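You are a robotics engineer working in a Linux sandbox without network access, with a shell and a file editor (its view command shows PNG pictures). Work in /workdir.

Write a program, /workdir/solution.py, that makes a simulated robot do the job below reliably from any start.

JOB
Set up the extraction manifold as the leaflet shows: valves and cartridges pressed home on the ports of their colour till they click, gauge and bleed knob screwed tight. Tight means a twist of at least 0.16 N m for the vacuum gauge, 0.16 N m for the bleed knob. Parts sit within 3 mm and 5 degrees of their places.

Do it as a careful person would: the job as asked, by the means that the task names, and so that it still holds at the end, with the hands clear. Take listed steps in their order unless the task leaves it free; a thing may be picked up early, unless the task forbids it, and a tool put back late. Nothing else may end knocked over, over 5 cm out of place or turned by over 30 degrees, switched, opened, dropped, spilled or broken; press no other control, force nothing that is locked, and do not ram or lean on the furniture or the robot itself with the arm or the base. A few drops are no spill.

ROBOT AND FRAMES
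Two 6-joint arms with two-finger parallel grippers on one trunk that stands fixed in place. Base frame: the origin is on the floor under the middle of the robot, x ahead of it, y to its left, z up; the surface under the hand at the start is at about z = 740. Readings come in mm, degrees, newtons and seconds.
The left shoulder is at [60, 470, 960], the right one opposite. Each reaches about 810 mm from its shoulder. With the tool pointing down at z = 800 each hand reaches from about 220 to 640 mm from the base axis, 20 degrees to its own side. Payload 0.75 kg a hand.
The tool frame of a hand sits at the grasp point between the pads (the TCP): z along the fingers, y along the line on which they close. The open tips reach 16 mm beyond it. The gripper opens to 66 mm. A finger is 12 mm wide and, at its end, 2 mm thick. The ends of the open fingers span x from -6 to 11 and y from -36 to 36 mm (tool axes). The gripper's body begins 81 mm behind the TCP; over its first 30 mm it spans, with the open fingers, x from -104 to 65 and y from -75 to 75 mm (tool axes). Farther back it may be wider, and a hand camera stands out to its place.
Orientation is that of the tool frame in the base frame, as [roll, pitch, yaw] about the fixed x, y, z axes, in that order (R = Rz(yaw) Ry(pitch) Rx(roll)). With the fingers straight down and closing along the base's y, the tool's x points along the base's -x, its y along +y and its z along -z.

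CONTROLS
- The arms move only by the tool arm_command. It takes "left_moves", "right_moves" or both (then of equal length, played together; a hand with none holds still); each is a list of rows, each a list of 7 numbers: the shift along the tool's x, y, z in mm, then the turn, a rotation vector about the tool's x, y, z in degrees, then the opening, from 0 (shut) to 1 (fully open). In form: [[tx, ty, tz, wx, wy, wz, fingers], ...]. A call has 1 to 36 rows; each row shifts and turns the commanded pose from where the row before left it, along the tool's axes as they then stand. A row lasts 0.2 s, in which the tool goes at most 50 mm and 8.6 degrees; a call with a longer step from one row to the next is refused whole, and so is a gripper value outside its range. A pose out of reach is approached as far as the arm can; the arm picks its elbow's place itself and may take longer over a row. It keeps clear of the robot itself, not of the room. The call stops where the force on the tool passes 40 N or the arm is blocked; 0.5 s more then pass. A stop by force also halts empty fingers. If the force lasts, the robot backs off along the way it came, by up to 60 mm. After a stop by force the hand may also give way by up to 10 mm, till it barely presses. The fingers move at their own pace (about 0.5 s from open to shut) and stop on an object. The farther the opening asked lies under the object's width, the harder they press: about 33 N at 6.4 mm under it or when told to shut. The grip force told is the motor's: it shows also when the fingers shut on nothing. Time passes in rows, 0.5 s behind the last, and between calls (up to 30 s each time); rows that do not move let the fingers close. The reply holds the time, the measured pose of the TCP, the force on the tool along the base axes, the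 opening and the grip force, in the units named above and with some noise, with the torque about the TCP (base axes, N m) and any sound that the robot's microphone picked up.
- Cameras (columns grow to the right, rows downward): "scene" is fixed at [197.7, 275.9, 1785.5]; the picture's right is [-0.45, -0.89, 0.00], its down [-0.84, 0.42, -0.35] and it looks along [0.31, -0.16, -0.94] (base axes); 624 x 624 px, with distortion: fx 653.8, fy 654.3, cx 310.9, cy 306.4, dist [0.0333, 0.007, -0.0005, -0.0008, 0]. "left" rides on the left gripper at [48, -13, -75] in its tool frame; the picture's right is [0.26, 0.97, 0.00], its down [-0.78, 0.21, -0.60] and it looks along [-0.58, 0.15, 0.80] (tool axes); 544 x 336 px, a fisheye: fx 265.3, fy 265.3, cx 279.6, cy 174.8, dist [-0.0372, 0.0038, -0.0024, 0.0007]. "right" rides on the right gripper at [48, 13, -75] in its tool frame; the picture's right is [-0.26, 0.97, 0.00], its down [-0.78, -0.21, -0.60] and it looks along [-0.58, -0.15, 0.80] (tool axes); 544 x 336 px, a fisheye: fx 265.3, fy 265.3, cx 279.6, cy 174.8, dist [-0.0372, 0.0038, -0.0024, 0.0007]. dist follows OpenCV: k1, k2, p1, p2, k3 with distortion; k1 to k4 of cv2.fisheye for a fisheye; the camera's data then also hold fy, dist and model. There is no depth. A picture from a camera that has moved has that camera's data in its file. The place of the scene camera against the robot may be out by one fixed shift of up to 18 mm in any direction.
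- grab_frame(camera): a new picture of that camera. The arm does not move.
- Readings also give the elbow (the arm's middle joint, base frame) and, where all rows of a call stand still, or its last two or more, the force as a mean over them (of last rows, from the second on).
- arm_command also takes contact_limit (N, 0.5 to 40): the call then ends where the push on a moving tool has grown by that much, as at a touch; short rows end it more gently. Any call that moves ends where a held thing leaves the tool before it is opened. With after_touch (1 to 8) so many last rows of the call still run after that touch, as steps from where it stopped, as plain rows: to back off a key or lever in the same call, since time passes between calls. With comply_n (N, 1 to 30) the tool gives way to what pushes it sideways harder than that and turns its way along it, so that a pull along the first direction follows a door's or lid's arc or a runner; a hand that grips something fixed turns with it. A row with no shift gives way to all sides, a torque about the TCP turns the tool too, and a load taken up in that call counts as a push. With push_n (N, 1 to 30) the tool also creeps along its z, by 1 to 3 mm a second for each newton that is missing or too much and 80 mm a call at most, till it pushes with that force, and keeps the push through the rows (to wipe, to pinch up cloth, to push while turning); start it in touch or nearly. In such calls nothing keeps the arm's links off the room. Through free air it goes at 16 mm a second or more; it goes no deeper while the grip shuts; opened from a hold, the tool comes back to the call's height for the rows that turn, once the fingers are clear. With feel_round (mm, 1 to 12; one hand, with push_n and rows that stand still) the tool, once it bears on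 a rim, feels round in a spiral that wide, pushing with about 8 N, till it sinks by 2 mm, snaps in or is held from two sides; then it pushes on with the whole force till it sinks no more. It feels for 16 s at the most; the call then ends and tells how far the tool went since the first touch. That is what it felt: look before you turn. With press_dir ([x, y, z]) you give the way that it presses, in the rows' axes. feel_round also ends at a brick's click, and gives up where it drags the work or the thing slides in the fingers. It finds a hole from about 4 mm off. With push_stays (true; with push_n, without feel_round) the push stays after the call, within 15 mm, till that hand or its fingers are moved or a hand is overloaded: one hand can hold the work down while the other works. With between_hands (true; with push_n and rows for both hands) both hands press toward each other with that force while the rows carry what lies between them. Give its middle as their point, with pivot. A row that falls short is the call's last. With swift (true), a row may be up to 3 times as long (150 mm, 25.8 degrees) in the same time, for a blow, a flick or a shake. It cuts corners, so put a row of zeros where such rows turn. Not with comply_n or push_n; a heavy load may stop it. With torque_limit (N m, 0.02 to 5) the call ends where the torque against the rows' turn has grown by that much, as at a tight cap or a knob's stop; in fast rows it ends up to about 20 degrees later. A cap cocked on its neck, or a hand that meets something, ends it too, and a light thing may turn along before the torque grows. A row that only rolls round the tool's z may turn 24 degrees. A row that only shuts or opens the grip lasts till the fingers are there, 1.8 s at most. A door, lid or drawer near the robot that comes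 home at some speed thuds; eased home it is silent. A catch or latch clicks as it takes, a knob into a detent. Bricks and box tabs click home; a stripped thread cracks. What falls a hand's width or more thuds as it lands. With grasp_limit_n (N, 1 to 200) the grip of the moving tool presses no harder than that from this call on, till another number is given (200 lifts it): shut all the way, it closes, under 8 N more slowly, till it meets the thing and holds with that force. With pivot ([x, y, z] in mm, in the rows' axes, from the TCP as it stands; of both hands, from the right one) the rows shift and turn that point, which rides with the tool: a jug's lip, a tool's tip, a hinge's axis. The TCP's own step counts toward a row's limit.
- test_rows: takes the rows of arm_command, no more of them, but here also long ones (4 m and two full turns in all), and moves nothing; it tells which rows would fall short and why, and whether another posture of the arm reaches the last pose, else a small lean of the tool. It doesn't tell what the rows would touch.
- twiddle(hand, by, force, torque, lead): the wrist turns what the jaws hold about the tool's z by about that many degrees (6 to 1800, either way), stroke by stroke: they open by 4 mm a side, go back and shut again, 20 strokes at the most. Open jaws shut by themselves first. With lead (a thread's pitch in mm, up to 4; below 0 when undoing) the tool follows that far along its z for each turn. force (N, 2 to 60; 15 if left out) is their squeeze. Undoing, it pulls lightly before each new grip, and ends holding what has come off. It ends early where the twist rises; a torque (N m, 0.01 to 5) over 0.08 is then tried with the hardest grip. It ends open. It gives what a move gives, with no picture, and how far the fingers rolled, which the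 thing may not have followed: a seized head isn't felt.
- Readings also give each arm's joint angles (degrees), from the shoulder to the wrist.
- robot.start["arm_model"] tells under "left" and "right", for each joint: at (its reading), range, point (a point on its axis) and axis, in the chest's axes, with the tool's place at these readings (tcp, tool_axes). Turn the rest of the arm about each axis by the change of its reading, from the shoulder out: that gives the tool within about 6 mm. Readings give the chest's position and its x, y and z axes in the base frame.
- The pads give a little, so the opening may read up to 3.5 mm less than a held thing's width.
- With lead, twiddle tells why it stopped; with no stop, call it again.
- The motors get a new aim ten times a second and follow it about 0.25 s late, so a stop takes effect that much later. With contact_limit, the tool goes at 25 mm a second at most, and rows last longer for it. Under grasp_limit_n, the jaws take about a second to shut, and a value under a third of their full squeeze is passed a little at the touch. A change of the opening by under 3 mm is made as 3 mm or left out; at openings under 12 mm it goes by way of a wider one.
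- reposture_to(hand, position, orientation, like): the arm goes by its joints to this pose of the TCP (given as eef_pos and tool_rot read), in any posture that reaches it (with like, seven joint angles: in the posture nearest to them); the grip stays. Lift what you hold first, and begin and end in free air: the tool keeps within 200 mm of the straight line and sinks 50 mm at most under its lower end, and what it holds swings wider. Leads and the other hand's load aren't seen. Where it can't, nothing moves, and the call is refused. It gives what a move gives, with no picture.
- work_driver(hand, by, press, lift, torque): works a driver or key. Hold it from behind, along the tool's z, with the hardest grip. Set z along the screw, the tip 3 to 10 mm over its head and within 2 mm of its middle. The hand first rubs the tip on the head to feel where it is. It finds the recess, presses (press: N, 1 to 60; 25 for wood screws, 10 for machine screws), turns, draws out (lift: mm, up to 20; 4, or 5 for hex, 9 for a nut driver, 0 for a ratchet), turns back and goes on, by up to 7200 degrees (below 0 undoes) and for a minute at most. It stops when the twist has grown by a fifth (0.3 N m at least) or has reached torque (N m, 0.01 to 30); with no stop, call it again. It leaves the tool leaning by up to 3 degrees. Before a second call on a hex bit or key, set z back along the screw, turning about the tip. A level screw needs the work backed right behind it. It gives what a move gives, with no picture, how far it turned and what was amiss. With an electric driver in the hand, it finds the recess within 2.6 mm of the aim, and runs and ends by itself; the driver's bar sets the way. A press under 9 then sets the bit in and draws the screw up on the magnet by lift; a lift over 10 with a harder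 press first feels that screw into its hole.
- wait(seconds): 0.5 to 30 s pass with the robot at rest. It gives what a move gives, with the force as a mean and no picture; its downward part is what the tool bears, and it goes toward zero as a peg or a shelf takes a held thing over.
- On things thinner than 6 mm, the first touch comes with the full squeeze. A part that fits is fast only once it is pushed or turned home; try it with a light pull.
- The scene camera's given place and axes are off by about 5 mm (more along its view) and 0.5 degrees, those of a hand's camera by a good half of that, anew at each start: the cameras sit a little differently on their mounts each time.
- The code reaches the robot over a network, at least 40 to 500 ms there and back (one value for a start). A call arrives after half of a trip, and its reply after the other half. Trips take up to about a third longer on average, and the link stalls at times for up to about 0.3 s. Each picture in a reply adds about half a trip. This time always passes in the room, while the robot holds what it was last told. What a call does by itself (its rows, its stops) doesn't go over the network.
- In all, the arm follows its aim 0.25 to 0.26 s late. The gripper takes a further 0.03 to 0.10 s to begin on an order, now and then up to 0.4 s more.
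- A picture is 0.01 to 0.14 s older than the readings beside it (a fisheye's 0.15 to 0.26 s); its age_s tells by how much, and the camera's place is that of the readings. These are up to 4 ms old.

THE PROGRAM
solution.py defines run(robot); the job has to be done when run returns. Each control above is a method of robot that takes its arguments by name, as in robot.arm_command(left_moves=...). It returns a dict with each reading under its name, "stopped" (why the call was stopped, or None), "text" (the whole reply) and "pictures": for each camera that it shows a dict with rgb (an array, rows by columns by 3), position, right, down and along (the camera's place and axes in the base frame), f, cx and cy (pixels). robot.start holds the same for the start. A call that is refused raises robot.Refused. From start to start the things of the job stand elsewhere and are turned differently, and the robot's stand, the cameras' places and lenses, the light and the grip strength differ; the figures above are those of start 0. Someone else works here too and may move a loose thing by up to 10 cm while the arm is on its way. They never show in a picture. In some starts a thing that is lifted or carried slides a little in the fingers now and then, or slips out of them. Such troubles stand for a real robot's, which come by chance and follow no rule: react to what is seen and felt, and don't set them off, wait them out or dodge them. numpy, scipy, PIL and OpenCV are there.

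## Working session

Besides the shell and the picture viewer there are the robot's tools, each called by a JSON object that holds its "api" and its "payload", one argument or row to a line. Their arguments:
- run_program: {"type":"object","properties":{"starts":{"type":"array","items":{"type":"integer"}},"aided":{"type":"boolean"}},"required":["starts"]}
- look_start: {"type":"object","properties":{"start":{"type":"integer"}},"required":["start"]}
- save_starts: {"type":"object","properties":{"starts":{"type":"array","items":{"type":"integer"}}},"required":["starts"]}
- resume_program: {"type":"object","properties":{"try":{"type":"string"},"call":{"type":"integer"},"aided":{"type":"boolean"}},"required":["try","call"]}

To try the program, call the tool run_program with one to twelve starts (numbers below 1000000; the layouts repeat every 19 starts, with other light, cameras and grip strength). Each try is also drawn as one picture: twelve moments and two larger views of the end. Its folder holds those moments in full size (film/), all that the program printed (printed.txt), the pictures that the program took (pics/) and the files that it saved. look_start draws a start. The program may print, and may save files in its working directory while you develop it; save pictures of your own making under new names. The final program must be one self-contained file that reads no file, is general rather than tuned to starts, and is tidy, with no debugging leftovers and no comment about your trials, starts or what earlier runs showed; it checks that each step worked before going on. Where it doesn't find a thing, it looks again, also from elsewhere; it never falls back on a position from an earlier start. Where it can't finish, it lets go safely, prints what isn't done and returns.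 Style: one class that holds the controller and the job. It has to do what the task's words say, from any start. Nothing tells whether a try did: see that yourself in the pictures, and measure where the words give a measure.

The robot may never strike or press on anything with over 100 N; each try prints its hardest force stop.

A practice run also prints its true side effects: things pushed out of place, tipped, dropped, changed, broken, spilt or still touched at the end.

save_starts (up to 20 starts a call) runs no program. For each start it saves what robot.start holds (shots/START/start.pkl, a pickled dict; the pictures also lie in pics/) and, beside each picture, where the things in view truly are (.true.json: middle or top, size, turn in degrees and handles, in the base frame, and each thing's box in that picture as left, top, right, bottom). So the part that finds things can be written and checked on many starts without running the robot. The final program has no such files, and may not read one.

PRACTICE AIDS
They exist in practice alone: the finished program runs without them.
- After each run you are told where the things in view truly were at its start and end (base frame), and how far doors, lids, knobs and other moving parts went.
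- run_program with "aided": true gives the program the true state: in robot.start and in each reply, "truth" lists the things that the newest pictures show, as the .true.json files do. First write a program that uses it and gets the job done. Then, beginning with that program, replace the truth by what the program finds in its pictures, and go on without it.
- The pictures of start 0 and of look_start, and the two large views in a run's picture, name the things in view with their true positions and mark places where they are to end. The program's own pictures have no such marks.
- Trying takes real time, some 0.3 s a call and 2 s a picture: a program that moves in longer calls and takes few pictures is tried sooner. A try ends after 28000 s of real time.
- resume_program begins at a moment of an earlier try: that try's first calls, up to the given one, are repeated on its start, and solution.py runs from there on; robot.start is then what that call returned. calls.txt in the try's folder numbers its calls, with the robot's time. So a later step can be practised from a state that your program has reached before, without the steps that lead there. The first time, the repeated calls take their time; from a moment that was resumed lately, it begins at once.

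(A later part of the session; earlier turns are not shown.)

View /workdir/v/a.png

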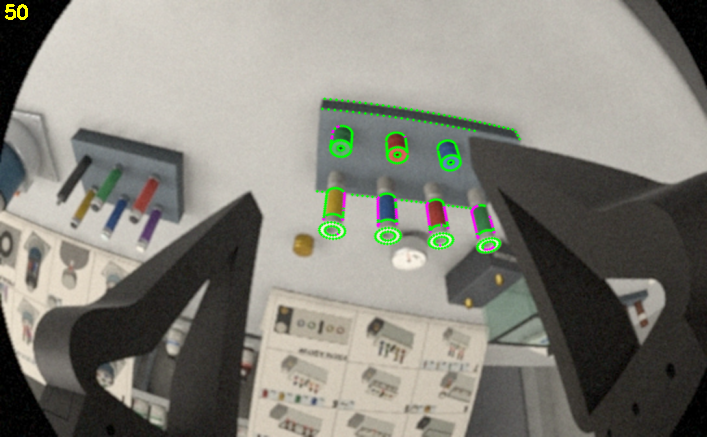

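```bash
cd /workdir; ls; wc -l p_*.py; ls runs | tail -30
```

```text
B_cartridge.pkl
B_gauge.pkl
B_knob.pkl
B_lid.pkl
B_rack.pkl
B_valve.pkl
B_vial.pkl
G.pkl
ba.py
bb.py
build.py
bx.py
d_dev.py
dv.py
ed.py
fits.pkl
gcases.pkl
lag.pkl
lib.py
lib_old.py
lib_prev.py
m_dev.py
mounts.pkl
old
p_cam.py
p_core.py
p_fit.py
p_geom.py
p_hand.py
p_job.py
p_move.py
p_run.py
p_things.py
pics
pr.py
rs.py
runs
shots
show.py
sm.py
sm2.py
solution.py
start0
t1.py
t10.py
t11.py
t12.py
t13.py
t14.py
t15.py
t16.py
t17.py
t18.py
t19.py
t2.py
t20.py
t21.py
t22.py
t23.py
t24.py
t25.py
t26.py
t27.py
t28.py
t3.py
t30.py
t31.py
t32.py
t33.py
t34.py
t35.py
t36.py
t37.py
t4.py
t40.py
t41.py
t42.py
t43.py
t44.py
t45.py
t46.py
t5.py
t50.py
t51.py
t52.py
t53.py
t54.py
t55.py
t56.py
t57.py
t58.py
t59.py
t6.py
t60.py
t61.py
t62.py
t63.py
t64.py
t65.py
t66.py
t67.py
t68.py
t69.py
t7.py
t70.py
t71.py
t72.py
t73.py
t74.py
t75.py
t76.py
t77.py
t78.py
t79.py
t8.py
t80.py
t81.py
t82.py
t83.py
t84.py
t85.py
t86.py
t87.py
t88.py
t89.py
t9.py
t90.py
t91.py
t92.py
t93.py
t94.py
t95.py
t96.py
t97.py
t_ortho.py
tq.pkl
v
vz.py
x1.py
x10.py
x11.py
x12.py
x13.py
x14.py
x15.py
x16.py
x17.py
x18.py
x19.py
x2.py
x21.py
x22.py
x23.py
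x3.py
x4.py
x5.py
x6.py
x7.py
x8.py
x9.py
xall.py
xbase.py
   90 p_cam.py
  255 p_core.py
  222 p_fit.py
  149 p_geom.py
   98 p_hand.py
  534 p_job.py
  211 p_move.py
    4 p_run.py
  138 p_things.py
 1701 total
044_start190
044_start191
044_start192
044_start193
044_start194
044_start196
044_start199
044_start200
044_start202
044_start203
044_start205
044_start208
045_start190
045_start208
045_start211
045_start212
045_start214
045_start216
045_start217
045_start220
045_start223
045_start224
045_start226
045_start227
046_start208
046_start211
046_start214
046_start220
046_start224
046_start230
```

```bash
cd /workdir; cat build.py; cat p_geom.py p_cam.py p_fit.py
```

```text
import sys,re
parts=['p_geom','p_cam','p_fit','p_hand','p_things','p_core','p_move','p_job']
src=''.join(open(p+'.py').read() for p in parts)
open('lib.py','w').write(src)
def piece(p):
    if p=='final': return open('p_run.py').read()
    if p.endswith('.txt'): return f'\nSTATE="{open(p).read()}"\n'
    return open(p).read()
if len(sys.argv)>1: open('solution.py','w').write(src+('' if 'final' in sys.argv else '\nSTATE=None\n'+open('d_dev.py').read())+''.join(piece(p) for p in sys.argv[1:]))
import functools
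import itertools

import cv2
import numpy as np
from scipy.spatial.transform import Rotation

UP = np.array([0.0, 0.0, 1.0])
TABLE = 740.0


# ---------------------------------------------------------------- poses (4 x 4, mm)

def unit(v):
    v = np.asarray(v, float)
    return v / np.maximum(np.linalg.norm(v, axis=-1, keepdims=True), 1e-12)


def frame(place=(0, 0, 0), axes=np.eye(3)):
    pose = np.eye(4)
    pose[:3, :3], pose[:3, 3] = axes, place
    return pose


def turn(vector):
    return cv2.Rodrigues(np.asarray(vector, float))[0]


def turn_of(axes):
    return Rotation.from_matrix(axes[:3, :3]).as_rotvec()


def upright(place, yaw=0.0):
    return frame(place, turn(UP * np.radians(yaw)))


def yaw_of(pose):
    return float(np.degrees(np.arctan2(pose[1, 0], pose[0, 0])))


def wrap(angle, period=360.0):
    return (angle + period / 2) % period - period / 2


def inverse(pose):
    return frame(-pose[:3, :3].T @ pose[:3, 3], pose[:3, :3].T)


def carry(pose, points):
    return np.asarray(points, float) @ pose[:3, :3].T + pose[:3, 3]


def shifted(pose, by):
    return frame(by) @ pose


def twisted(pose, twist, about):
    """The pose shifted by twist[:3] and turned by twist[3:] round a point."""
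    axes = turn(twist[3:])
    return frame(about + twist[:3] - axes @ about, axes) @ pose


def gap_between(a, b):
    """The twist that takes pose a to pose b, round a's origin."""
    return np.r_[b[:3, 3] - a[:3, 3], turn_of(b[:3, :3] @ a[:3, :3].T)]


def nudged(pose, twist):
    """The pose moved by a twist given in its own axes."""
    return pose @ frame(twist[:3], turn(twist[3:]))


def lever(a, b):
    """Takes a twist round pose a's origin to the same twist round pose b's origin."""
    matrix = np.eye(6)
    matrix[:3, 3:] = np.cross(np.eye(3), b[:3, 3] - a[:3, 3]).T
    return matrix


def spin(pose):
    """Takes a twist in the pose's own axes to the outer axes."""
    return np.kron(np.eye(2), pose[:3, :3])


def blend(a, b, share):
    return twisted(a, gap_between(a, b) * share, a[:3, 3])


def spun(yaw):
    return upright((0, 0, 0), yaw)


def tool_pose(place, heading, lean):
    """A tool with a level closing line that leans from straight down toward a heading."""
    heading, lean = np.radians([heading, lean])
    z = np.array([np.sin(lean) * np.cos(heading), np.sin(lean) * np.sin(heading), -np.cos(lean)])
    y = np.array([-np.sin(heading), np.cos(heading), 0.0])
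    return frame(place, np.stack([np.cross(y, z), y, z], 1))


def heading_of(tool):
    return float(np.degrees(np.arctan2(-tool[0, 1], tool[1, 1])))


def square_up(axes):
    u, _, v = np.linalg.svd(np.asarray(axes, float))
    return u @ v


def doubt(shift, turn_degrees):
    """Covariance of a twist with independent shifts (mm) and turns."""
    return np.diag(np.r_[np.broadcast_to(shift, 3), np.radians(np.broadcast_to(turn_degrees, 3))] ** 2 + 1e-12)


# ---------------------------------------------------------------- an arm's joints (radians)

def make_chain(model, chest):
    real = [0, 1, 3, 4, 5, 6]
    points = carry(chest, np.array(model["point"])[real])
    tool = chest @ frame(model["tcp"], square_up(np.array(model["tool_axes"]).T))
    return {"real": real, "at": np.radians(model["at"])[real], "range": np.radians(model["range"])[real],
            "points": points, "axes": unit(np.array(model["axis"])[real]) @ chest[:3, :3].T, "tool": tool,
            "shoulder": points[1], "wrist": carry(inverse(tool), points[4]),
            "links": (np.linalg.norm(points[2] - points[1]), np.linalg.norm(points[4] - points[2]))}


def forward(chain, joints):
    """The tool's pose and its twist for a turn of each joint."""
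    pose, axes, points = np.eye(4), [], []
    for axis, point, angle in zip(chain["axes"], chain["points"], joints - chain["at"]):
        axes.append(pose[:3, :3] @ axis)
        points.append(carry(pose, point))
        swing = turn(axis * angle)
        pose = pose @ frame(point - swing @ point, swing)
    pose = pose @ chain["tool"]
    return pose, np.vstack([np.cross(axes, pose[:3, 3] - np.array(points)).T, np.transpose(axes)])


def backward(chain, goal, joints):
    """The joints for a pose, nearest to the given ones."""
    scale = np.array([1, 1, 1, 150, 150, 150.0])
    for _ in range(40):
        pose, rates = forward(chain, joints)
        miss, rates = gap_between(pose, goal) * scale, rates * scale[:, None]
        if np.abs(miss).max() < 2e-3:
            break
        step = np.linalg.solve(rates.T @ rates + 4 * np.eye(6), rates.T @ miss)
        joints = joints + step / max(1.0, np.abs(step).max() / 0.3)
    return joints


# ---------------------------------------------------------------- pictures

def make_view(picture):
    """A picture made ready for measuring: lens, given pose and colours without cast, stronger in the shade."""
    rgb = picture["rgb"].astype(np.float32)
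    light = rgb.mean(2)
    plain = (light > np.percentile(light, 60)) & (np.ptp(rgb, axis=2) < 0.35 * light) & (light < 250)
    grey = np.median(rgb[plain], 0) if plain.sum() > 500 else rgb.mean((0, 1)) + 1
    axes = square_up(np.stack([picture["right"], picture["down"], picture["along"]], 1))
    image = rgb / grey.astype(np.float32)
    level = image.mean(2, keepdims=True)
    return {"image": level + (image - level) * 0.6 / level.clip(0.3, 0.6), "rgb": picture["rgb"],
            "pose": frame(picture["position"], axes), "fisheye": picture.get("model") == "fisheye",
            "f": np.array([picture["f"], picture.get("fy", picture["f"])]),
            "centre": np.array([picture["cx"], picture["cy"]]),
            "dist": np.array(picture.get("dist", np.zeros(5)), float),
            "free": np.ones(light.shape, bool)}


def lit_area(rgb):
    """The part of a picture that the lens fills."""
    mask = np.zeros(rgb.shape[:2], np.uint8)
    cv2.fillConvexPoly(mask, cv2.convexHull(cv2.findNonZero(np.uint8(cv2.blur(rgb.max(2), (5, 5)) > 12))), 1)
    return cv2.erode(mask, np.ones((7, 7), np.uint8)) > 0


def changes(before, after):
    """Where two pictures of a fixed camera differ, and a margin round that."""
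    difference = np.abs(cv2.GaussianBlur(after - before, (0, 0), 2.0)).max(2)
    return cv2.dilate(np.uint8(difference > max(0.03, 4 * np.median(difference))), np.ones((17, 17), np.uint8)) > 0


def project(view, points):
    """Pixels of points given in the camera's frame."""
    xy, z, k = points[..., :2], points[..., 2:], view["dist"]
    if view["fisheye"]:
        r = np.maximum(np.linalg.norm(xy, axis=-1, keepdims=True), 1e-9)
        a = np.arctan2(r, z)
        a2 = np.minimum(a * a, 2.5)
        flat = xy / r * a * (1 + a2 * (k[0] + a2 * (k[1] + a2 * (k[2] + a2 * k[3]))))
    else:
        p = xy / np.maximum(z, 1e-3)
        x, y = p[..., 0], p[..., 1]
        r2 = np.minimum(x * x + y * y, 3.0)
        flat = p * (1 + r2 * (k[0] + r2 * (k[1] + r2 * k[4])))[..., None] + np.stack(
            [2 * k[2] * x * y + k[3] * (r2 + 2 * x * x), k[2] * (r2 + 2 * y * y) + 2 * k[3] * x * y], -1)
    return flat * view["f"] + view["centre"]


def sight(view, pixels):
    """Unit rays, in the camera's frame, through pixels."""
    flat = (np.asarray(pixels, float) - view["centre"]) / view["f"]
    guess = flat.copy()
    for _ in range(8):
        if view["fisheye"]:
            a = np.maximum(np.linalg.norm(guess, axis=-1, keepdims=True), 1e-9)
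            rays = np.concatenate([guess / a * np.sin(a), np.cos(a)], -1)
        else:
            rays = unit(np.concatenate([guess, np.ones_like(guess[..., :1])], -1))
        guess += flat - (project(view, rays) - view["centre"]) / view["f"]
    return rays


def sample(image, pixels):
    shape = pixels.shape[:-1]
    flat = pixels.reshape(-1, 2).astype(np.float32)
    grid = np.zeros((-(-max(len(flat), 1) // 1024) * 1024, 2), np.float32)
    grid[:len(flat)] = flat
    values = cv2.remap(image, grid.reshape(-1, 1024, 2), None, cv2.INTER_LINEAR, borderMode=cv2.BORDER_REPLICATE)
    return values.reshape(len(grid), -1)[:len(flat)].reshape(shape + image.shape[2:])


def is_free(view, pixels):
    rows, columns = view["free"].shape
    u, v = np.rint(pixels[..., 0]).astype(int), np.rint(pixels[..., 1]).astype(int)
    inside = (u > 1) & (u < columns - 2) & (v > 1) & (v < rows - 2)
    return inside & view["free"][np.clip(v, 0, rows - 1), np.clip(u, 0, columns - 1)]


def plumb_view(view, spot, size=340, scale=1.3):
    """The part of a picture round a spot, as a plain camera in the same place would show it that looks straight down."""
    pose = frame(view["pose"][:3, 3], np.diag([1.0, -1.0, -1.0]))
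    x, y, z = carry(inverse(pose), spot)
    centre = size / 2 - np.array([x, y]) / scale
    rays = np.dstack([*((np.indices((size, size))[::-1].T - centre) * scale).T, np.full((size, size), z)])
    pixels = project(view, rays @ pose[:3, :3].T @ view["pose"][:3, :3])
    return {"image": sample(view["image"], pixels), "free": is_free(view, pixels), "pose": pose, "fisheye": False,
            "f": np.full(2, z / scale), "centre": centre, "dist": np.zeros(5)}


# ---------------------------------------------------------------- outlines and their fit to a picture
# An outline is a table of edge points. Columns: place, tangent, outward direction, the normals of two
# faces that must both look at the camera, and the colour step from outside to inside ("tone").

LIGHT, DARK, EITHER = (1, 1, 1), (-1, -1, -1), (0, 0, 0)
WIDEST = 110  # the farthest that an outline is slid, in pixels
SWELL = np.array([0.3, 0.75])  # by how many pixels blur may make a grey or a coloured thing look larger or smaller


def edge_table(place, tangent, outward, first, second, tone):
    return np.hstack(np.broadcast_arrays(place, unit(tangent), unit(outward), first, second, unit(tone)))


def stroke(a, b, outward, first, second, tone, step=5.0):
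    a, b = np.array(a, float), np.array(b, float)
    count = max(2, int(np.linalg.norm(b - a) / step + 0.37))
    return edge_table(a + np.outer((np.arange(count) + 0.5) / count, b - a), b - a, outward, first, second, tone)


def level_edge(out, side):
    """Outward direction and facing normals of a level edge: any (0), near the camera (1) or far from it (-1)."""
    return (out - 3 * UP, out, out) if side > 0 else (out - side * UP, UP, -out if side else UP)


def circle(x, y, z, radius, tone, side=0, count=24):
    a = (np.arange(count) + 0.5) * 2 * np.pi / count
    out = np.stack([np.cos(a), np.sin(a), 0 * a], 1)
    return edge_table(out * radius + [x, y, z], np.cross(UP, out), *level_edge(out, side), tone)


def oblong(x0, x1, y0, y1, z, tone, side=0, step=5.0):
    corners = np.array([[x0, y0, z], [x1, y0, z], [x1, y1, z], [x0, y1, z]], float)
    return np.vstack([stroke(a, b, *level_edge(unit(np.cross(b - a, UP)), side), tone, step)
                      for a, b in zip(corners, np.roll(corners, -1, 0))])


def posts(x0, x1, y0, y1, z0, z1, tone, step=5.0):
    """The upright edges of a box, where they are part of its silhouette."""
    parts = []
    for x, nx in ((x0, np.array([-1.0, 0, 0])), (x1, np.array([1.0, 0, 0]))):
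        for y, ny in ((y0, np.array([0, -1.0, 0])), (y1, np.array([0, 1.0, 0]))):
            parts += [stroke([x, y, z0], [x, y, z1], nx + ny, s * nx, -s * ny, tone, step) for s in (1, -1)]
    return np.vstack(parts)


def shape(edges, walls=(), boxes=(), drums=(), glass=()):
    """Fixed edges, round walls (x, y, radius, z0, z1, tone) and solids; all but glass ones hide edges."""
    return {"edges": np.vstack(edges), "walls": list(walls), "boxes": list(boxes), "drums": list(drums),
            "glass": list(glass)}


def joined(model, parts):
    """A model with upright parts (model, place) standing in it."""
    whole = {key: list(value) for key, value in model.items()}
    whole["edges"] = np.vstack([model["edges"]] + [part["edges"] + np.r_[at, np.zeros(15)] for part, at in parts])
    for part, (x, y, z) in parts:
        for key in ("walls", "drums"):
            whole[key] += [(a + x, b + y, r, z0 + z, z1 + z, *rest) for a, b, r, z0, z1, *rest in part[key]]
        whole["boxes"] += [tuple(np.array(box) + np.repeat([x, y, z], 2)) for box in part["boxes"]]
    return whole


def hidden(model, eye, points):
    """Which points lie behind one of the model's solids."""
    way = points - eye
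    way = np.where(np.abs(way) < 1e-6, 1e-6, way)
    end = 1 - 1.0 / np.linalg.norm(way, axis=1)
    behind = np.zeros(len(points), bool)
    for box in model["boxes"]:
        low, high = (np.array(box[0::2]) + 0.2 - eye) / way, (np.array(box[1::2]) - 0.2 - eye) / way
        behind |= np.minimum(low, high).max(1).clip(0) < np.minimum(np.maximum(low, high).min(1), end)
    for x, y, radius, z0, z1 in model["drums"]:
        off = eye[:2] - [x, y]
        a, b = (way[:, :2] ** 2).sum(1), way[:, :2] @ off
        root = np.sqrt(np.maximum(b * b - a * (off @ off - (radius - 0.3) ** 2), 0))
        low, high = (z0 + 0.2 - eye[2]) / way[:, 2], (z1 - 0.2 - eye[2]) / way[:, 2]
        enter = np.maximum((-b - root) / a, np.minimum(low, high)).clip(0)
        behind |= enter < np.minimum(np.minimum((-b + root) / a, np.maximum(low, high)), end)
    return behind


def visible_edges(model, eye):
    parts = [model["edges"]]
    for x, y, radius, z0, z1, tone in model["walls"]:
        off = eye[:2] - [x, y]
        distance = np.linalg.norm(off)
        if distance > 1.3 * radius:
            for sign in (1, -1):
                a = np.arctan2(off[1], off[0]) + sign * np.arccos(radius / distance)
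                out = np.array([np.cos(a), np.sin(a), 0])
                foot, face = out * radius + [x, y, 0], np.append(unit(off), 0)
                parts.append(stroke(foot + UP * z0, foot + UP * z1, out, face, face, tone, 2.0))
    table = np.vstack(parts)
    to_eye = unit(eye - table[:, :3])
    table = table[((to_eye * table[:, 9:12]).sum(1) > 0.02) & ((to_eye * table[:, 12:15]).sum(1) > 0.02)]
    return table[~hidden(model, eye, table[:, :3])]


def draw_outline(view, model, pose):
    """The edges that the view should show: their table, pixels and outward directions in the picture."""
    to_camera = inverse(view["pose"]) @ pose
    table = visible_edges(model, inverse(to_camera)[:3, 3])
    pixels, along, out = (project(view, carry(to_camera, table[:, :3] + 0.2 * way))
                          for way in (0, table[:, 3:6], table[:, 6:9]))
    normal = unit((along - pixels)[:, ::-1] * [1, -1])
    normal *= np.sign((normal * (out - pixels)).sum(1))[:, None]
    keep = is_free(view, pixels)
    return table[keep], pixels[keep], normal[keep]


def find_edges(view, pixels, normal, tone, window):
    """How far along each normal the nearest strong step of the wanted tone lies, and if there is one."""
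    steps = np.arange(-window - 1.5, window + 1.6, 0.5)
    line = pixels[:, None] + steps[:, None] * normal[:, None]
    across = normal[:, None, ::-1] * [1, -1]
    either = ~tone.any(1, keepdims=True)
    level = np.einsum("nkc,nc->nk", sum(sample(view["image"], line + s * across) for s in (-1, 0, 1)) / 3, tone + either * unit(LIGHT))
    drop = level[:, :-4] - level[:, 4:]
    drop = np.where(either, np.abs(drop), drop)
    mid, at = drop[:, 1:-1], steps[3:-3]
    peak = (mid >= drop[:, :-2]) & (mid >= drop[:, 2:]) & (mid > 0.035) & is_free(view, line[:, 3:-3])
    merit = np.where(peak, np.sqrt(np.abs(mid)) * np.exp(-(at / (window + 0.5)) ** 2), 0)
    best, rows = merit.argmax(1), np.arange(len(pixels))
    before, top, after = drop[rows, best], drop[rows, best + 1], drop[rows, best + 2]
    return at[best] + 0.25 * (after - before) / np.maximum(2 * top - before - after, 1e-6), merit.max(1) > 0


def pixel_rates(view, pose, points):
    """Change of each point's pixel for a twist of the pose round its origin (n x 2 x 6)."""
    to_camera, world = inverse(view["pose"]), carry(pose, points)
    pixels = project(view, carry(to_camera, world))
    slide = np.stack([project(view, carry(to_camera, world + 0.05 * way)) - pixels for way in np.eye(3)], 2) / 0.05
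    return np.concatenate([slide, np.cross((world - pose[:3, 3])[:, None], slide)], 2)


def search(view, model, guesses, radius):
    """Slides each guess's outline over the picture; gives (score, guess, pixel shift), best first."""
    results, radius = [], int(min(radius, WIDEST))

    @functools.cache
    def slopes(tone):
        dy, dx = np.gradient(cv2.GaussianBlur(view["image"] @ np.float32(tone if any(tone) else unit(LIGHT)), (0, 0), 1.0))
        weight = view["free"] / (np.hypot(dx, dy) + 0.012)
        return dx * weight, dy * weight

    @functools.cache
    def agreement(tone, way):
        """A padded map of how well each pixel's surroundings show a step of this tone in one of 16 directions."""
        (dx, dy), angle = slopes(tone), way * np.pi / 8
        agree = cv2.addWeighted(dx, -np.cos(angle), dy, -np.sin(angle), 0).clip(0 if any(tone) else -1)
        return np.pad(np.uint8(255 * np.square(np.square(agree))), radius)

    for guess in guesses:
        table, pixels, normal = draw_outline(view, model, guess)
        if len(table) < 8:
            continue
        total = np.zeros((2 * radius + 1, 2 * radius + 1), np.uint16)
        chosen = np.unique(np.linspace(0, len(table) - 1, 150).astype(int))
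        ways = np.rint(np.arctan2(normal[chosen, 1], normal[chosen, 0]) * 8 / np.pi).astype(int) % 16
        for tone, way, (u, v) in zip(table[chosen, 15:].tolist(), ways.tolist(), np.rint(pixels[chosen]).astype(int).tolist()):
            total += agreement(tuple(tone), way)[v:v + 2 * radius + 1, u:u + 2 * radius + 1]
        v, u = np.unravel_index(total.argmax(), total.shape)
        results.append((total[v, u] / 255 / (len(chosen) + 12), guess, np.array([u, v], float) - radius))
    return sorted(results, key=lambda result: -result[0])


def fit(view, model, centre, prior, guess, shift):
    """Fits a pose to the picture's edges, from a shifted guess. Gives it with its covariance and its support."""
    pose, hold = guess, np.linalg.inv(prior)
    table, pixels, _ = draw_outline(view, model, guess)
    for _ in range(3):
        rates = pixel_rates(view, pose, table[:, :3]).reshape(-1, 6)
        miss = (pixels + shift - project(view, carry(inverse(view["pose"]) @ pose, table[:, :3]))).ravel()
        trust = 3.0 / (len(table) + 1)
        step = np.linalg.solve(trust * rates.T @ rates + hold, trust * rates.T @ miss + hold @ gap_between(pose, centre))
        pose = twisted(pose, step, pose[:3, 3])
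    firm, swell = np.pad(hold, (0, 2)) + np.diag(np.r_[np.zeros(6), SWELL ** -2]), np.zeros(2)
    for window in (6, 5, 4, 3, 2, 1.5, 1.5):
        table, pixels, normal = draw_outline(view, model, pose)
        if len(table) < 8:
            return None
        grey = np.ptp(table[:, 15:], axis=1) == 0
        rates = np.c_[np.einsum("nk,nkj->nj", normal, pixel_rates(view, pose, table[:, :3])), grey, ~grey]
        miss, found = find_edges(view, pixels + normal * (rates[:, 6:] @ swell)[:, None], normal, table[:, 15:], window)
        back, step = np.r_[gap_between(pose, centre), -swell], np.zeros(8)
        for scale in (window / 2, window / 3, window / 4):
            weight = found / (1 + ((miss - rates @ step) / max(scale, 0.6)) ** 2) ** 2 / max(scale, 1.2) ** 2
            evidence = rates.T @ (rates * weight[:, None])
            step = np.linalg.solve(evidence + firm, rates.T @ (weight * miss) + firm @ back)
        pose, swell = twisted(pose, step[:6], pose[:3, 3]), (swell + step[6:]).clip(-2 * SWELL, 2 * SWELL)
    good, away = found & (np.abs(miss - rates @ step) < 1.0), gap_between(pose, centre)
    return {"pose": pose, "doubt": np.linalg.inv(evidence + firm)[:6, :6], "share": good.mean(), "count": int(good.sum()),
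            "surprise": away @ hold @ away}


def merit(one, strictness=0.5):
    return one["count"] * one["share"] - strictness * one["surprise"]


def best_fit(fits):
    return max(filter(None, fits), key=merit, default=None)


def locate(view, model, centre, prior):
    """Tries the shapes that the outline may have under the prior, and fits the most promising ones."""
    points = draw_outline(view, model, centre)[0][:, :3]
    if len(points) < 8:
        return None
    root = np.linalg.cholesky(prior)
    moves = pixel_rates(view, centre, points) @ root
    _, sizes, ways = np.linalg.svd((moves - moves.mean(0)).reshape(-1, 6) / np.sqrt(len(points)), full_matrices=False)
    pitch = 2.5
    while np.prod(2 * np.rint(2.5 * sizes / pitch) + 1) > 300:
        pitch *= 1.15
    grids = [np.arange(-n, n + 1) * pitch / max(size, 1e-6) for size, n in zip(sizes, np.rint(2.5 * sizes / pitch))]
    guesses = [twisted(centre, root @ ways.T @ sigmas, centre[:3, 3])
               for sigmas in itertools.product(*grids) if np.linalg.norm(sigmas) < 3.6]
    ranked = search(view, model, guesses, 3.2 * np.linalg.norm(moves.mean(0), 2) + 2)
    return best_fit(fit(view, model, centre, prior, guess, shift)
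                    for _, guess, shift in ranked[:4] + [(0, centre, np.zeros(2))])
```

```bash
cd /workdir; cat p_hand.py p_things.py
```

```text
# ---------------------------------------------------------------- the gripper (tool frame; y counts outward from a pad)

FULL_GAP = 66.0
PINCH = np.array([3.5, 0.0, 11.0])
FINGER = [[(0.5, 0, 17), (8.7, 0, 17), (0.5, 2.7, 17), (8.2, 2.7, 17), (-20.2, 5.1, -36), (20, 4.5, -30),
           (15, 16, -15), (-14, 19, -25), (18, 20, -30)],
          [(-20.2, 5.1, -36), (20, 4.5, -30), (18, 20, -30), (-14, 19, -25), (-33, 8, -56), (30, 6, -46),
           (30, 24, -47), (-33, 26, -56), (32, 7, -55), (32, 25, -56), (26, 5, -39), (26, 22, -41)],
          [(x, y, z) for x in (-21, 21) for y in (6, 32) for z in (-56, -81)]]
BODY = [(-30, 30, -75, 75, -125, -81), (-104, -30, -26, 26, -135, -81), (35, 68, -30, 30, -100, -66),
        (-38, 38, -38, 38, -215, -125)]
HOUSING = {"boxes": BODY, "drums": [], "glass": []}


def finger_points(points, side, gap):
    return (np.array(points, float) + [0, gap / 2, 0]) * [1, side, 1]


def finger_outline(gap):
    edges = []
    for side in (1, -1):
        a, b, c, d, e, f = finger_points([(8.69, 0.1, 17), (0.49, 0.1, 17), (-2.53, 0.33, 14), (-20.16, 5.1, -36),
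                                          (8.64, 2.64, 15), (14.49, 15.13, -14)], side, gap)
        inner, front = np.array([0, -side, 0.1]), np.array([1, 0, -1.0])
        edges += [stroke(a, b, [0, -side, 1], inner, inner, DARK, 1.5),
                  stroke(c, d, [-1, -side, 0], inner, inner, DARK, 2.5),
                  stroke(e, f, [1, side, 1], front, front, DARK, 2.0)]
    return shape(edges)


def blank_out(view, points, margin=2):
    """Takes the convex hull of points (camera frame) out of the view's usable area."""
    mask = np.zeros(view["free"].shape, np.uint8)
    hull = cv2.convexHull(np.rint(project(view, points).clip(-2000, 2000)).astype(np.int32))
    cv2.fillConvexPoly(mask, hull, 1)
    cv2.polylines(mask, [hull], True, 1, 2 * margin + 1)
    view["free"] = view["free"] & (mask == 0)


def hull_points(corners, pitch):
    """Points along all lines between the corners."""
    corners = np.array(corners, float)
    lines = [np.linspace(a, b, 2 + int(np.linalg.norm(b - a) / pitch)) for a, b in itertools.combinations(corners, 2)]
    points = np.vstack(lines)
    return points[np.unique(np.rint(points / pitch), axis=0, return_index=True)[1]]


def box_corners(box):
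    return list(itertools.product(box[0:2], box[2:4], box[4:6]))


FINGER_CLOUD = np.vstack([np.vstack([piece, hull_points(piece, pitch)]) for piece, pitch in zip(FINGER, (5, 10, 14))])
BODY_CLOUD = np.vstack([np.vstack([box_corners(box), hull_points(box_corners(box), 22)]) for box in BODY])


@functools.cache
def hand_points(gaps):
    return np.vstack([finger_points(FINGER_CLOUD, side, gap) for side in (1, -1) for gap in gaps] + [BODY_CLOUD])


def distance_to(model, points):
    """The least distance from points (in the model's frame) to its solids; below zero inside."""
    beyond = [np.abs(points - np.reshape(box, (3, 2)).mean(1)) - np.diff(np.reshape(box, (3, 2)))[:, 0] / 2
              for box in model["boxes"] + model["glass"]]
    beyond += [np.stack([np.hypot(points[:, 0] - x, points[:, 1] - y) - radius,
                         np.abs(points[:, 2] - (z0 + z1) / 2) - (z1 - z0) / 2], 1) for x, y, radius, z0, z1 in model["drums"]]
    return min((np.linalg.norm(out.clip(0), axis=1) + np.minimum(out.max(1), 0)).min() for out in beyond)


def solid_corners(model):
    return ([box_corners(box) for box in model["boxes"] + model["glass"]]
            + [np.vstack([circle(x, y, z, radius, DARK)[:, :3] for z in heights]) for x, y, radius, *heights in model["drums"]])


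def tips_of(model):
    """Points on a thing that could poke between the hand's points."""
    return np.vstack([model["edges"][::2, :3], *[(x, y, top) for x, y, _, _, top in model["drums"]]])


def height_of(model):
    return max(solid[-1] for solid in model["boxes"] + model["drums"] + model["glass"])


def pinch_pose(point, heading, lean):
    return tool_pose(point, heading, lean) @ frame(-PINCH)


def holding(hold, heading, lean):
    """The tool's pose against a thing that it pinches so high up, and so much nearer than its middle."""
    return spun(heading) @ pinch_pose((-hold.get("near", 0), 0, hold["at"]), 0, lean)


def backed_off(goal, height):
    """A pose that much higher, from which the hand's camera sees what the goal pinches."""
    up = unit(UP - goal[:3, 1] * goal[2, 1])
    return shifted(goal, up * height + (goal[:3, 2] / (goal[:3, 2] @ up) - up) * max(height - 35, 0))


# ---------------------------------------------------------------- the kit (origin in the middle of each foot, z up)

HUES = {"red": (1, -0.55, -0.45), "yellow": (0.55, 0.35, -0.9), "green": (-0.9, 0.85, 0.05), "blue": (-0.7, -0.25, 0.95)}
ON_WHITE = {"red": (-0.3, -1, -1), "yellow": (-0.1, -0.35, -1), "green": (-1, -0.5, -0.85), "blue": (-1, -0.7, -0.15)}
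BRASS, AMBER = HUES["yellow"], (0.6, -0.6, -1)
PORTS = {"red": -75.0, "yellow": -35.0, "green": 35.0, "blue": 75.0}
ROW = (-69.0, -23.0, 23.0, 69.0)
FLOOR, RIM, BLOCK_TOP, THREAD_FOOT, STUD_TOP, THREAD_TOP = 11.0, 104.0, 47.3, 49.5, 58.0, 60.0
LID_TOP, LID_LIP, RACK_TOP, HOLE_FLOOR, VALVE_TOP, TIP = 19.0, 6.0, 30.0, 5.0, 31.0, 10.0
GUIDES = {"stand": 11.7, "tray": 8.6, "rack": 23.5}  # how deep their holes are
STUDS = {"knob": (143.5, -33.3, 3.55), "gauge": (143.5, 33.0, 4.4)}


def inside_out(edges):
    """The same edges with the tone on their other side."""
    return edges * np.repeat([1, 1, -1, 1, 1, 1], 3)


def under(z, radius, tone, side=0):
    """A circle as it shows from below."""
    edges = circle(0, 0, -z, radius, tone, side)
    edges[:, 12:15] = UP if side > 0 else edges[:, 12:15]
    return edges * np.r_[np.tile([1, 1, -1], 5), 1, 1, 1]


def dark_slab(x0, x1, y0, y1, top):
    sides = (x0, x1, y0, y1)
    return shape([oblong(*sides, top, DARK, -1), oblong(*sides, 0, DARK, 1), oblong(*sides, top, LIGHT, 1),
                  posts(*sides, 0, top, DARK)], boxes=[(*sides, 0, top)])


def tank_shape():
    outer, inner, block = (-108, 108, -48.2, 48.2), (-100, 100, -40.2, 40.2), (108, 166.8, -49.6, 49.6)
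    edges = [oblong(*outer, RIM, DARK, -1), oblong(*outer, RIM - 1.9, DARK, 1), oblong(*inner, RIM, LIGHT, 1),
             oblong(*inner, RIM - 1.9, LIGHT, -1), oblong(*block, BLOCK_TOP, DARK, -1), oblong(*block, 0, DARK, 1),
             posts(*block, 0, BLOCK_TOP, DARK)]
    for x, y, radius in STUDS.values():
        edges += [circle(x, y, STUD_TOP, radius, BRASS, -1, 14), circle(x, y, BLOCK_TOP, radius, BRASS, 1, 14)]
    studs = [(*stud, BLOCK_TOP, STUD_TOP) for stud in STUDS.values()]
    glass = [(-108, -100, -48, 48, 0, RIM), (100, 108, -48, 48, 0, RIM), (-108, 108, -48, -40, 0, RIM),
             (-108, 108, 40, 48, 0, RIM)]
    seal = [(*wall[:4], RIM - 1.9, RIM) for wall in glass]
    return shape(edges, [(*stud, BRASS) for stud in studs], [(*block, 0, BLOCK_TOP)] + seal, studs, glass)


def rack_shape():
    edges = [oblong(-98, 98, -38, 38, RACK_TOP, LIGHT)] + [circle(x, 0, RACK_TOP - 1.5, 11.6, DARK) for x in PORTS.values()]
    return shape(edges, (), [(-98, 98, -38, 38, 0, RACK_TOP - 1.5)], [(0, 0, 5.5, RACK_TOP, 82), (0, 0, 8.5, 64, 82)])


def lid_shape():
    handle = (-6.8, 6.8, -24.5, 24.5)
    edges = [oblong(-111, 111, -51, 51, LID_TOP, LIGHT), oblong(*handle, 40.3, DARK, -1),
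             oblong(*handle, LID_TOP, DARK, 1), posts(*handle, LID_TOP, 40.3, DARK)]
    for colour, x in PORTS.items():
        edges += [circle(x, 0, LID_TOP, 13.25, ON_WHITE[colour]), inside_out(circle(x, 0, LID_TOP, 4.1, ON_WHITE[colour], 0, 10))]
    return shape(edges, boxes=[(*handle, LID_TOP, 40), (-111, 111, -51, 51, 8, LID_TOP)])


def vial_shape():
    edges = [circle(0, 0, 72, 10.7, AMBER, -1, 60), circle(0, 0, 72, 9.1, DARK, 1, 60), circle(0, 0, 58.3, 10.9, DARK, 1, 60),
             circle(0, 0, 45.8, 10.9, LIGHT, 1, 60), circle(0, 0, 0, 10.7, AMBER, 1)]
    return shape(edges, [(0, 0, 10.8, 1, 45.8, AMBER)], drums=[(0, 0, 11, 0, 72)])


def valve_shape(colour):
    hue = HUES[colour]
    edges = [circle(0, 0, 31, 8.3, hue, -1, 32), circle(0, 0, 31, 8.3, LIGHT, 1, 32), circle(0, 0, 30.3, 2.5, DARK, 0, 8),
             circle(0, 0, 10.1, 8.38, hue, 1, 32), under(10.1, 8.3, hue, -1), under(31, 8.3, hue, 1)]
    return shape(edges, [(0, 0, 8.38, 10.1, 31, hue)], drums=[(0, 0, 8.4, 10, 31)])


def cartridge_shape(colour):
    hue = HUES[colour]
    edges = [circle(0, 0, 75, 10.55, LIGHT), circle(0, 0, 75, 5.9, DARK, 0, 16), circle(0, 0, 33.2, 8.03, hue, 1, 32),
             inside_out(circle(0, 0, 63.9, 8.03, hue, 1, 32))]
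    return shape(edges, [(0, 0, 8.03, 33.2, 63.9, hue)], drums=[(0, 0, 8.0, 10, 75), (0, 0, 10.5, 73, 75)])


def gauge_shape():
    dial, skirt = circle(0, 0, 33, 19.45, LIGHT, 0, 48), circle(0, 0, 14.45, 22, EITHER, 1, 48)
    dial[:, 12:15] = unit(dial[:, :3] * [1, 1, 0]) + 0.3 * UP  # its far side is the silhouette, unless seen from above
    skirt[:, 12:15] += UP  # from below, a chamfer shows in its place
    edges = [dial, skirt, circle(0, 0, 33, 19.6, EITHER, -1, 32), circle(0, 0, 33, 1.9, DARK, 0, 10),
             under(14.2, 20.6, EITHER), under(31.5, 21.8, EITHER, 1), under(0, 9.3, BRASS, -1), under(14, 9.3, BRASS, 1)]
    walls = [(0, 0, 22, 15, 30, EITHER), (0, 0, 9.3, 1, 14, BRASS)]
    return shape(edges, walls, drums=[(0, 0, 22, 14.5, 33), (0, 0, 9.3, 0.3, 14)])


def knob_shape():
    edges = [circle(0, 0, 19, 12.6, BRASS, -1, 32), circle(0, 0, 0, 12.6, BRASS, 1, 32),
             under(0, 12.6, BRASS, -1), under(19, 12.6, BRASS, 1), under(0, 4.2, DARK)]
    return shape(edges, [(0, 0, 12.8, 0, 19, BRASS)], drums=[(0, 0, 13, 0, 19)])


def kit():
    """Every thing's shape, and for those packed in a holder, the holder and the place in it."""
    things = {"tank": tank_shape(), "rack": rack_shape(), "lid": lid_shape(), "gauge": gauge_shape(), "knob": knob_shape(),
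              "stand": dark_slab(-95.3, 95.3, -20.8, 20.8, 17.7), "tray": dark_slab(-90, 90, -47.2, 47.2, 17.6)}
    packed = {}
    for number, (x, valve, cartridge) in enumerate(zip(ROW, ("yellow", "blue", "red", "green"), ("green", "red", "blue", "yellow"))):
        for name, model, holder, at in ((f"vial {number + 1}", vial_shape(), "stand", (x, 0, 6)),
                                        (f"{valve} valve", valve_shape(valve), "tray", (x, -25, 9)),
                                        (f"{cartridge} cartridge", cartridge_shape(cartridge), "tray", (x, 25, 9))):
            things[name], packed[name] = model, (holder, at)
    return things, packed


def topples(name, model):
    """The poses in which a round thing may lie on the table."""
    tilts = [turn([np.radians(tilt), 0, 0]) for tilt in {"gauge": (50, 90, 180), "knob": (90, 180)}.get(name, (90,))]
    return [frame(-UP * (model["edges"][:, :3] @ axes[2]).min(), axes) for axes in tilts]


def is_toppled(pose):
    return pose[2, 2] < 0.9


SLABS = ("tank", "rack", "stand", "lid", "tray")
OWNERS = {"tank": "left", "rack": "left", "stand": "left", "lid": "left", "tray": "right", "gauge": "right", "knob": "right"}
# How each kind of thing is handled. at, width: where it is pinched. higher: how much higher that may be. lean: the
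# hand's least. spare: extra opening on the way in and out. hover: where it waits over its socket's mouth.
# entry: how deep it goes to stand, under that push. stands: whether it does so on the bare table.
FIELDS = ("at", "higher", "width", "weight", "lean", "spare", "hover", "entry", "push", "stands")
KINDS = {kind: dict(zip(FIELDS, values)) for kind, values in {
    "rack": (73, 5, 16.0, 2.5, 16, 12, 13, 5.0, 3, True),
    "vial": (64, 5, 22.0, 0.2, 16, 10, 14, 4.0, 3, True),
    "knob": (12, 10, 26.0, 0.1, 16, 10, 14, 4.0, 5, True),
    "gauge": (23, 10, 44.0, 0.6, 16, 9, 14, 4.5, 5, True),
    "lid": (31, 5, 13.5, 4.3, 16, 12, 14, 4.5, 5, True),
    "valve": (24, 5, 16.8, 0.0, 20, 16, 12, 2.8, 9, False),
    "cartridge": (30, 10, 16.0, 0.1, 20, 16, 12, 2.3, 9, False)}.items()}


def kind_of(name):
    return next(KINDS[word] for word in name.split() if word in KINDS)
```

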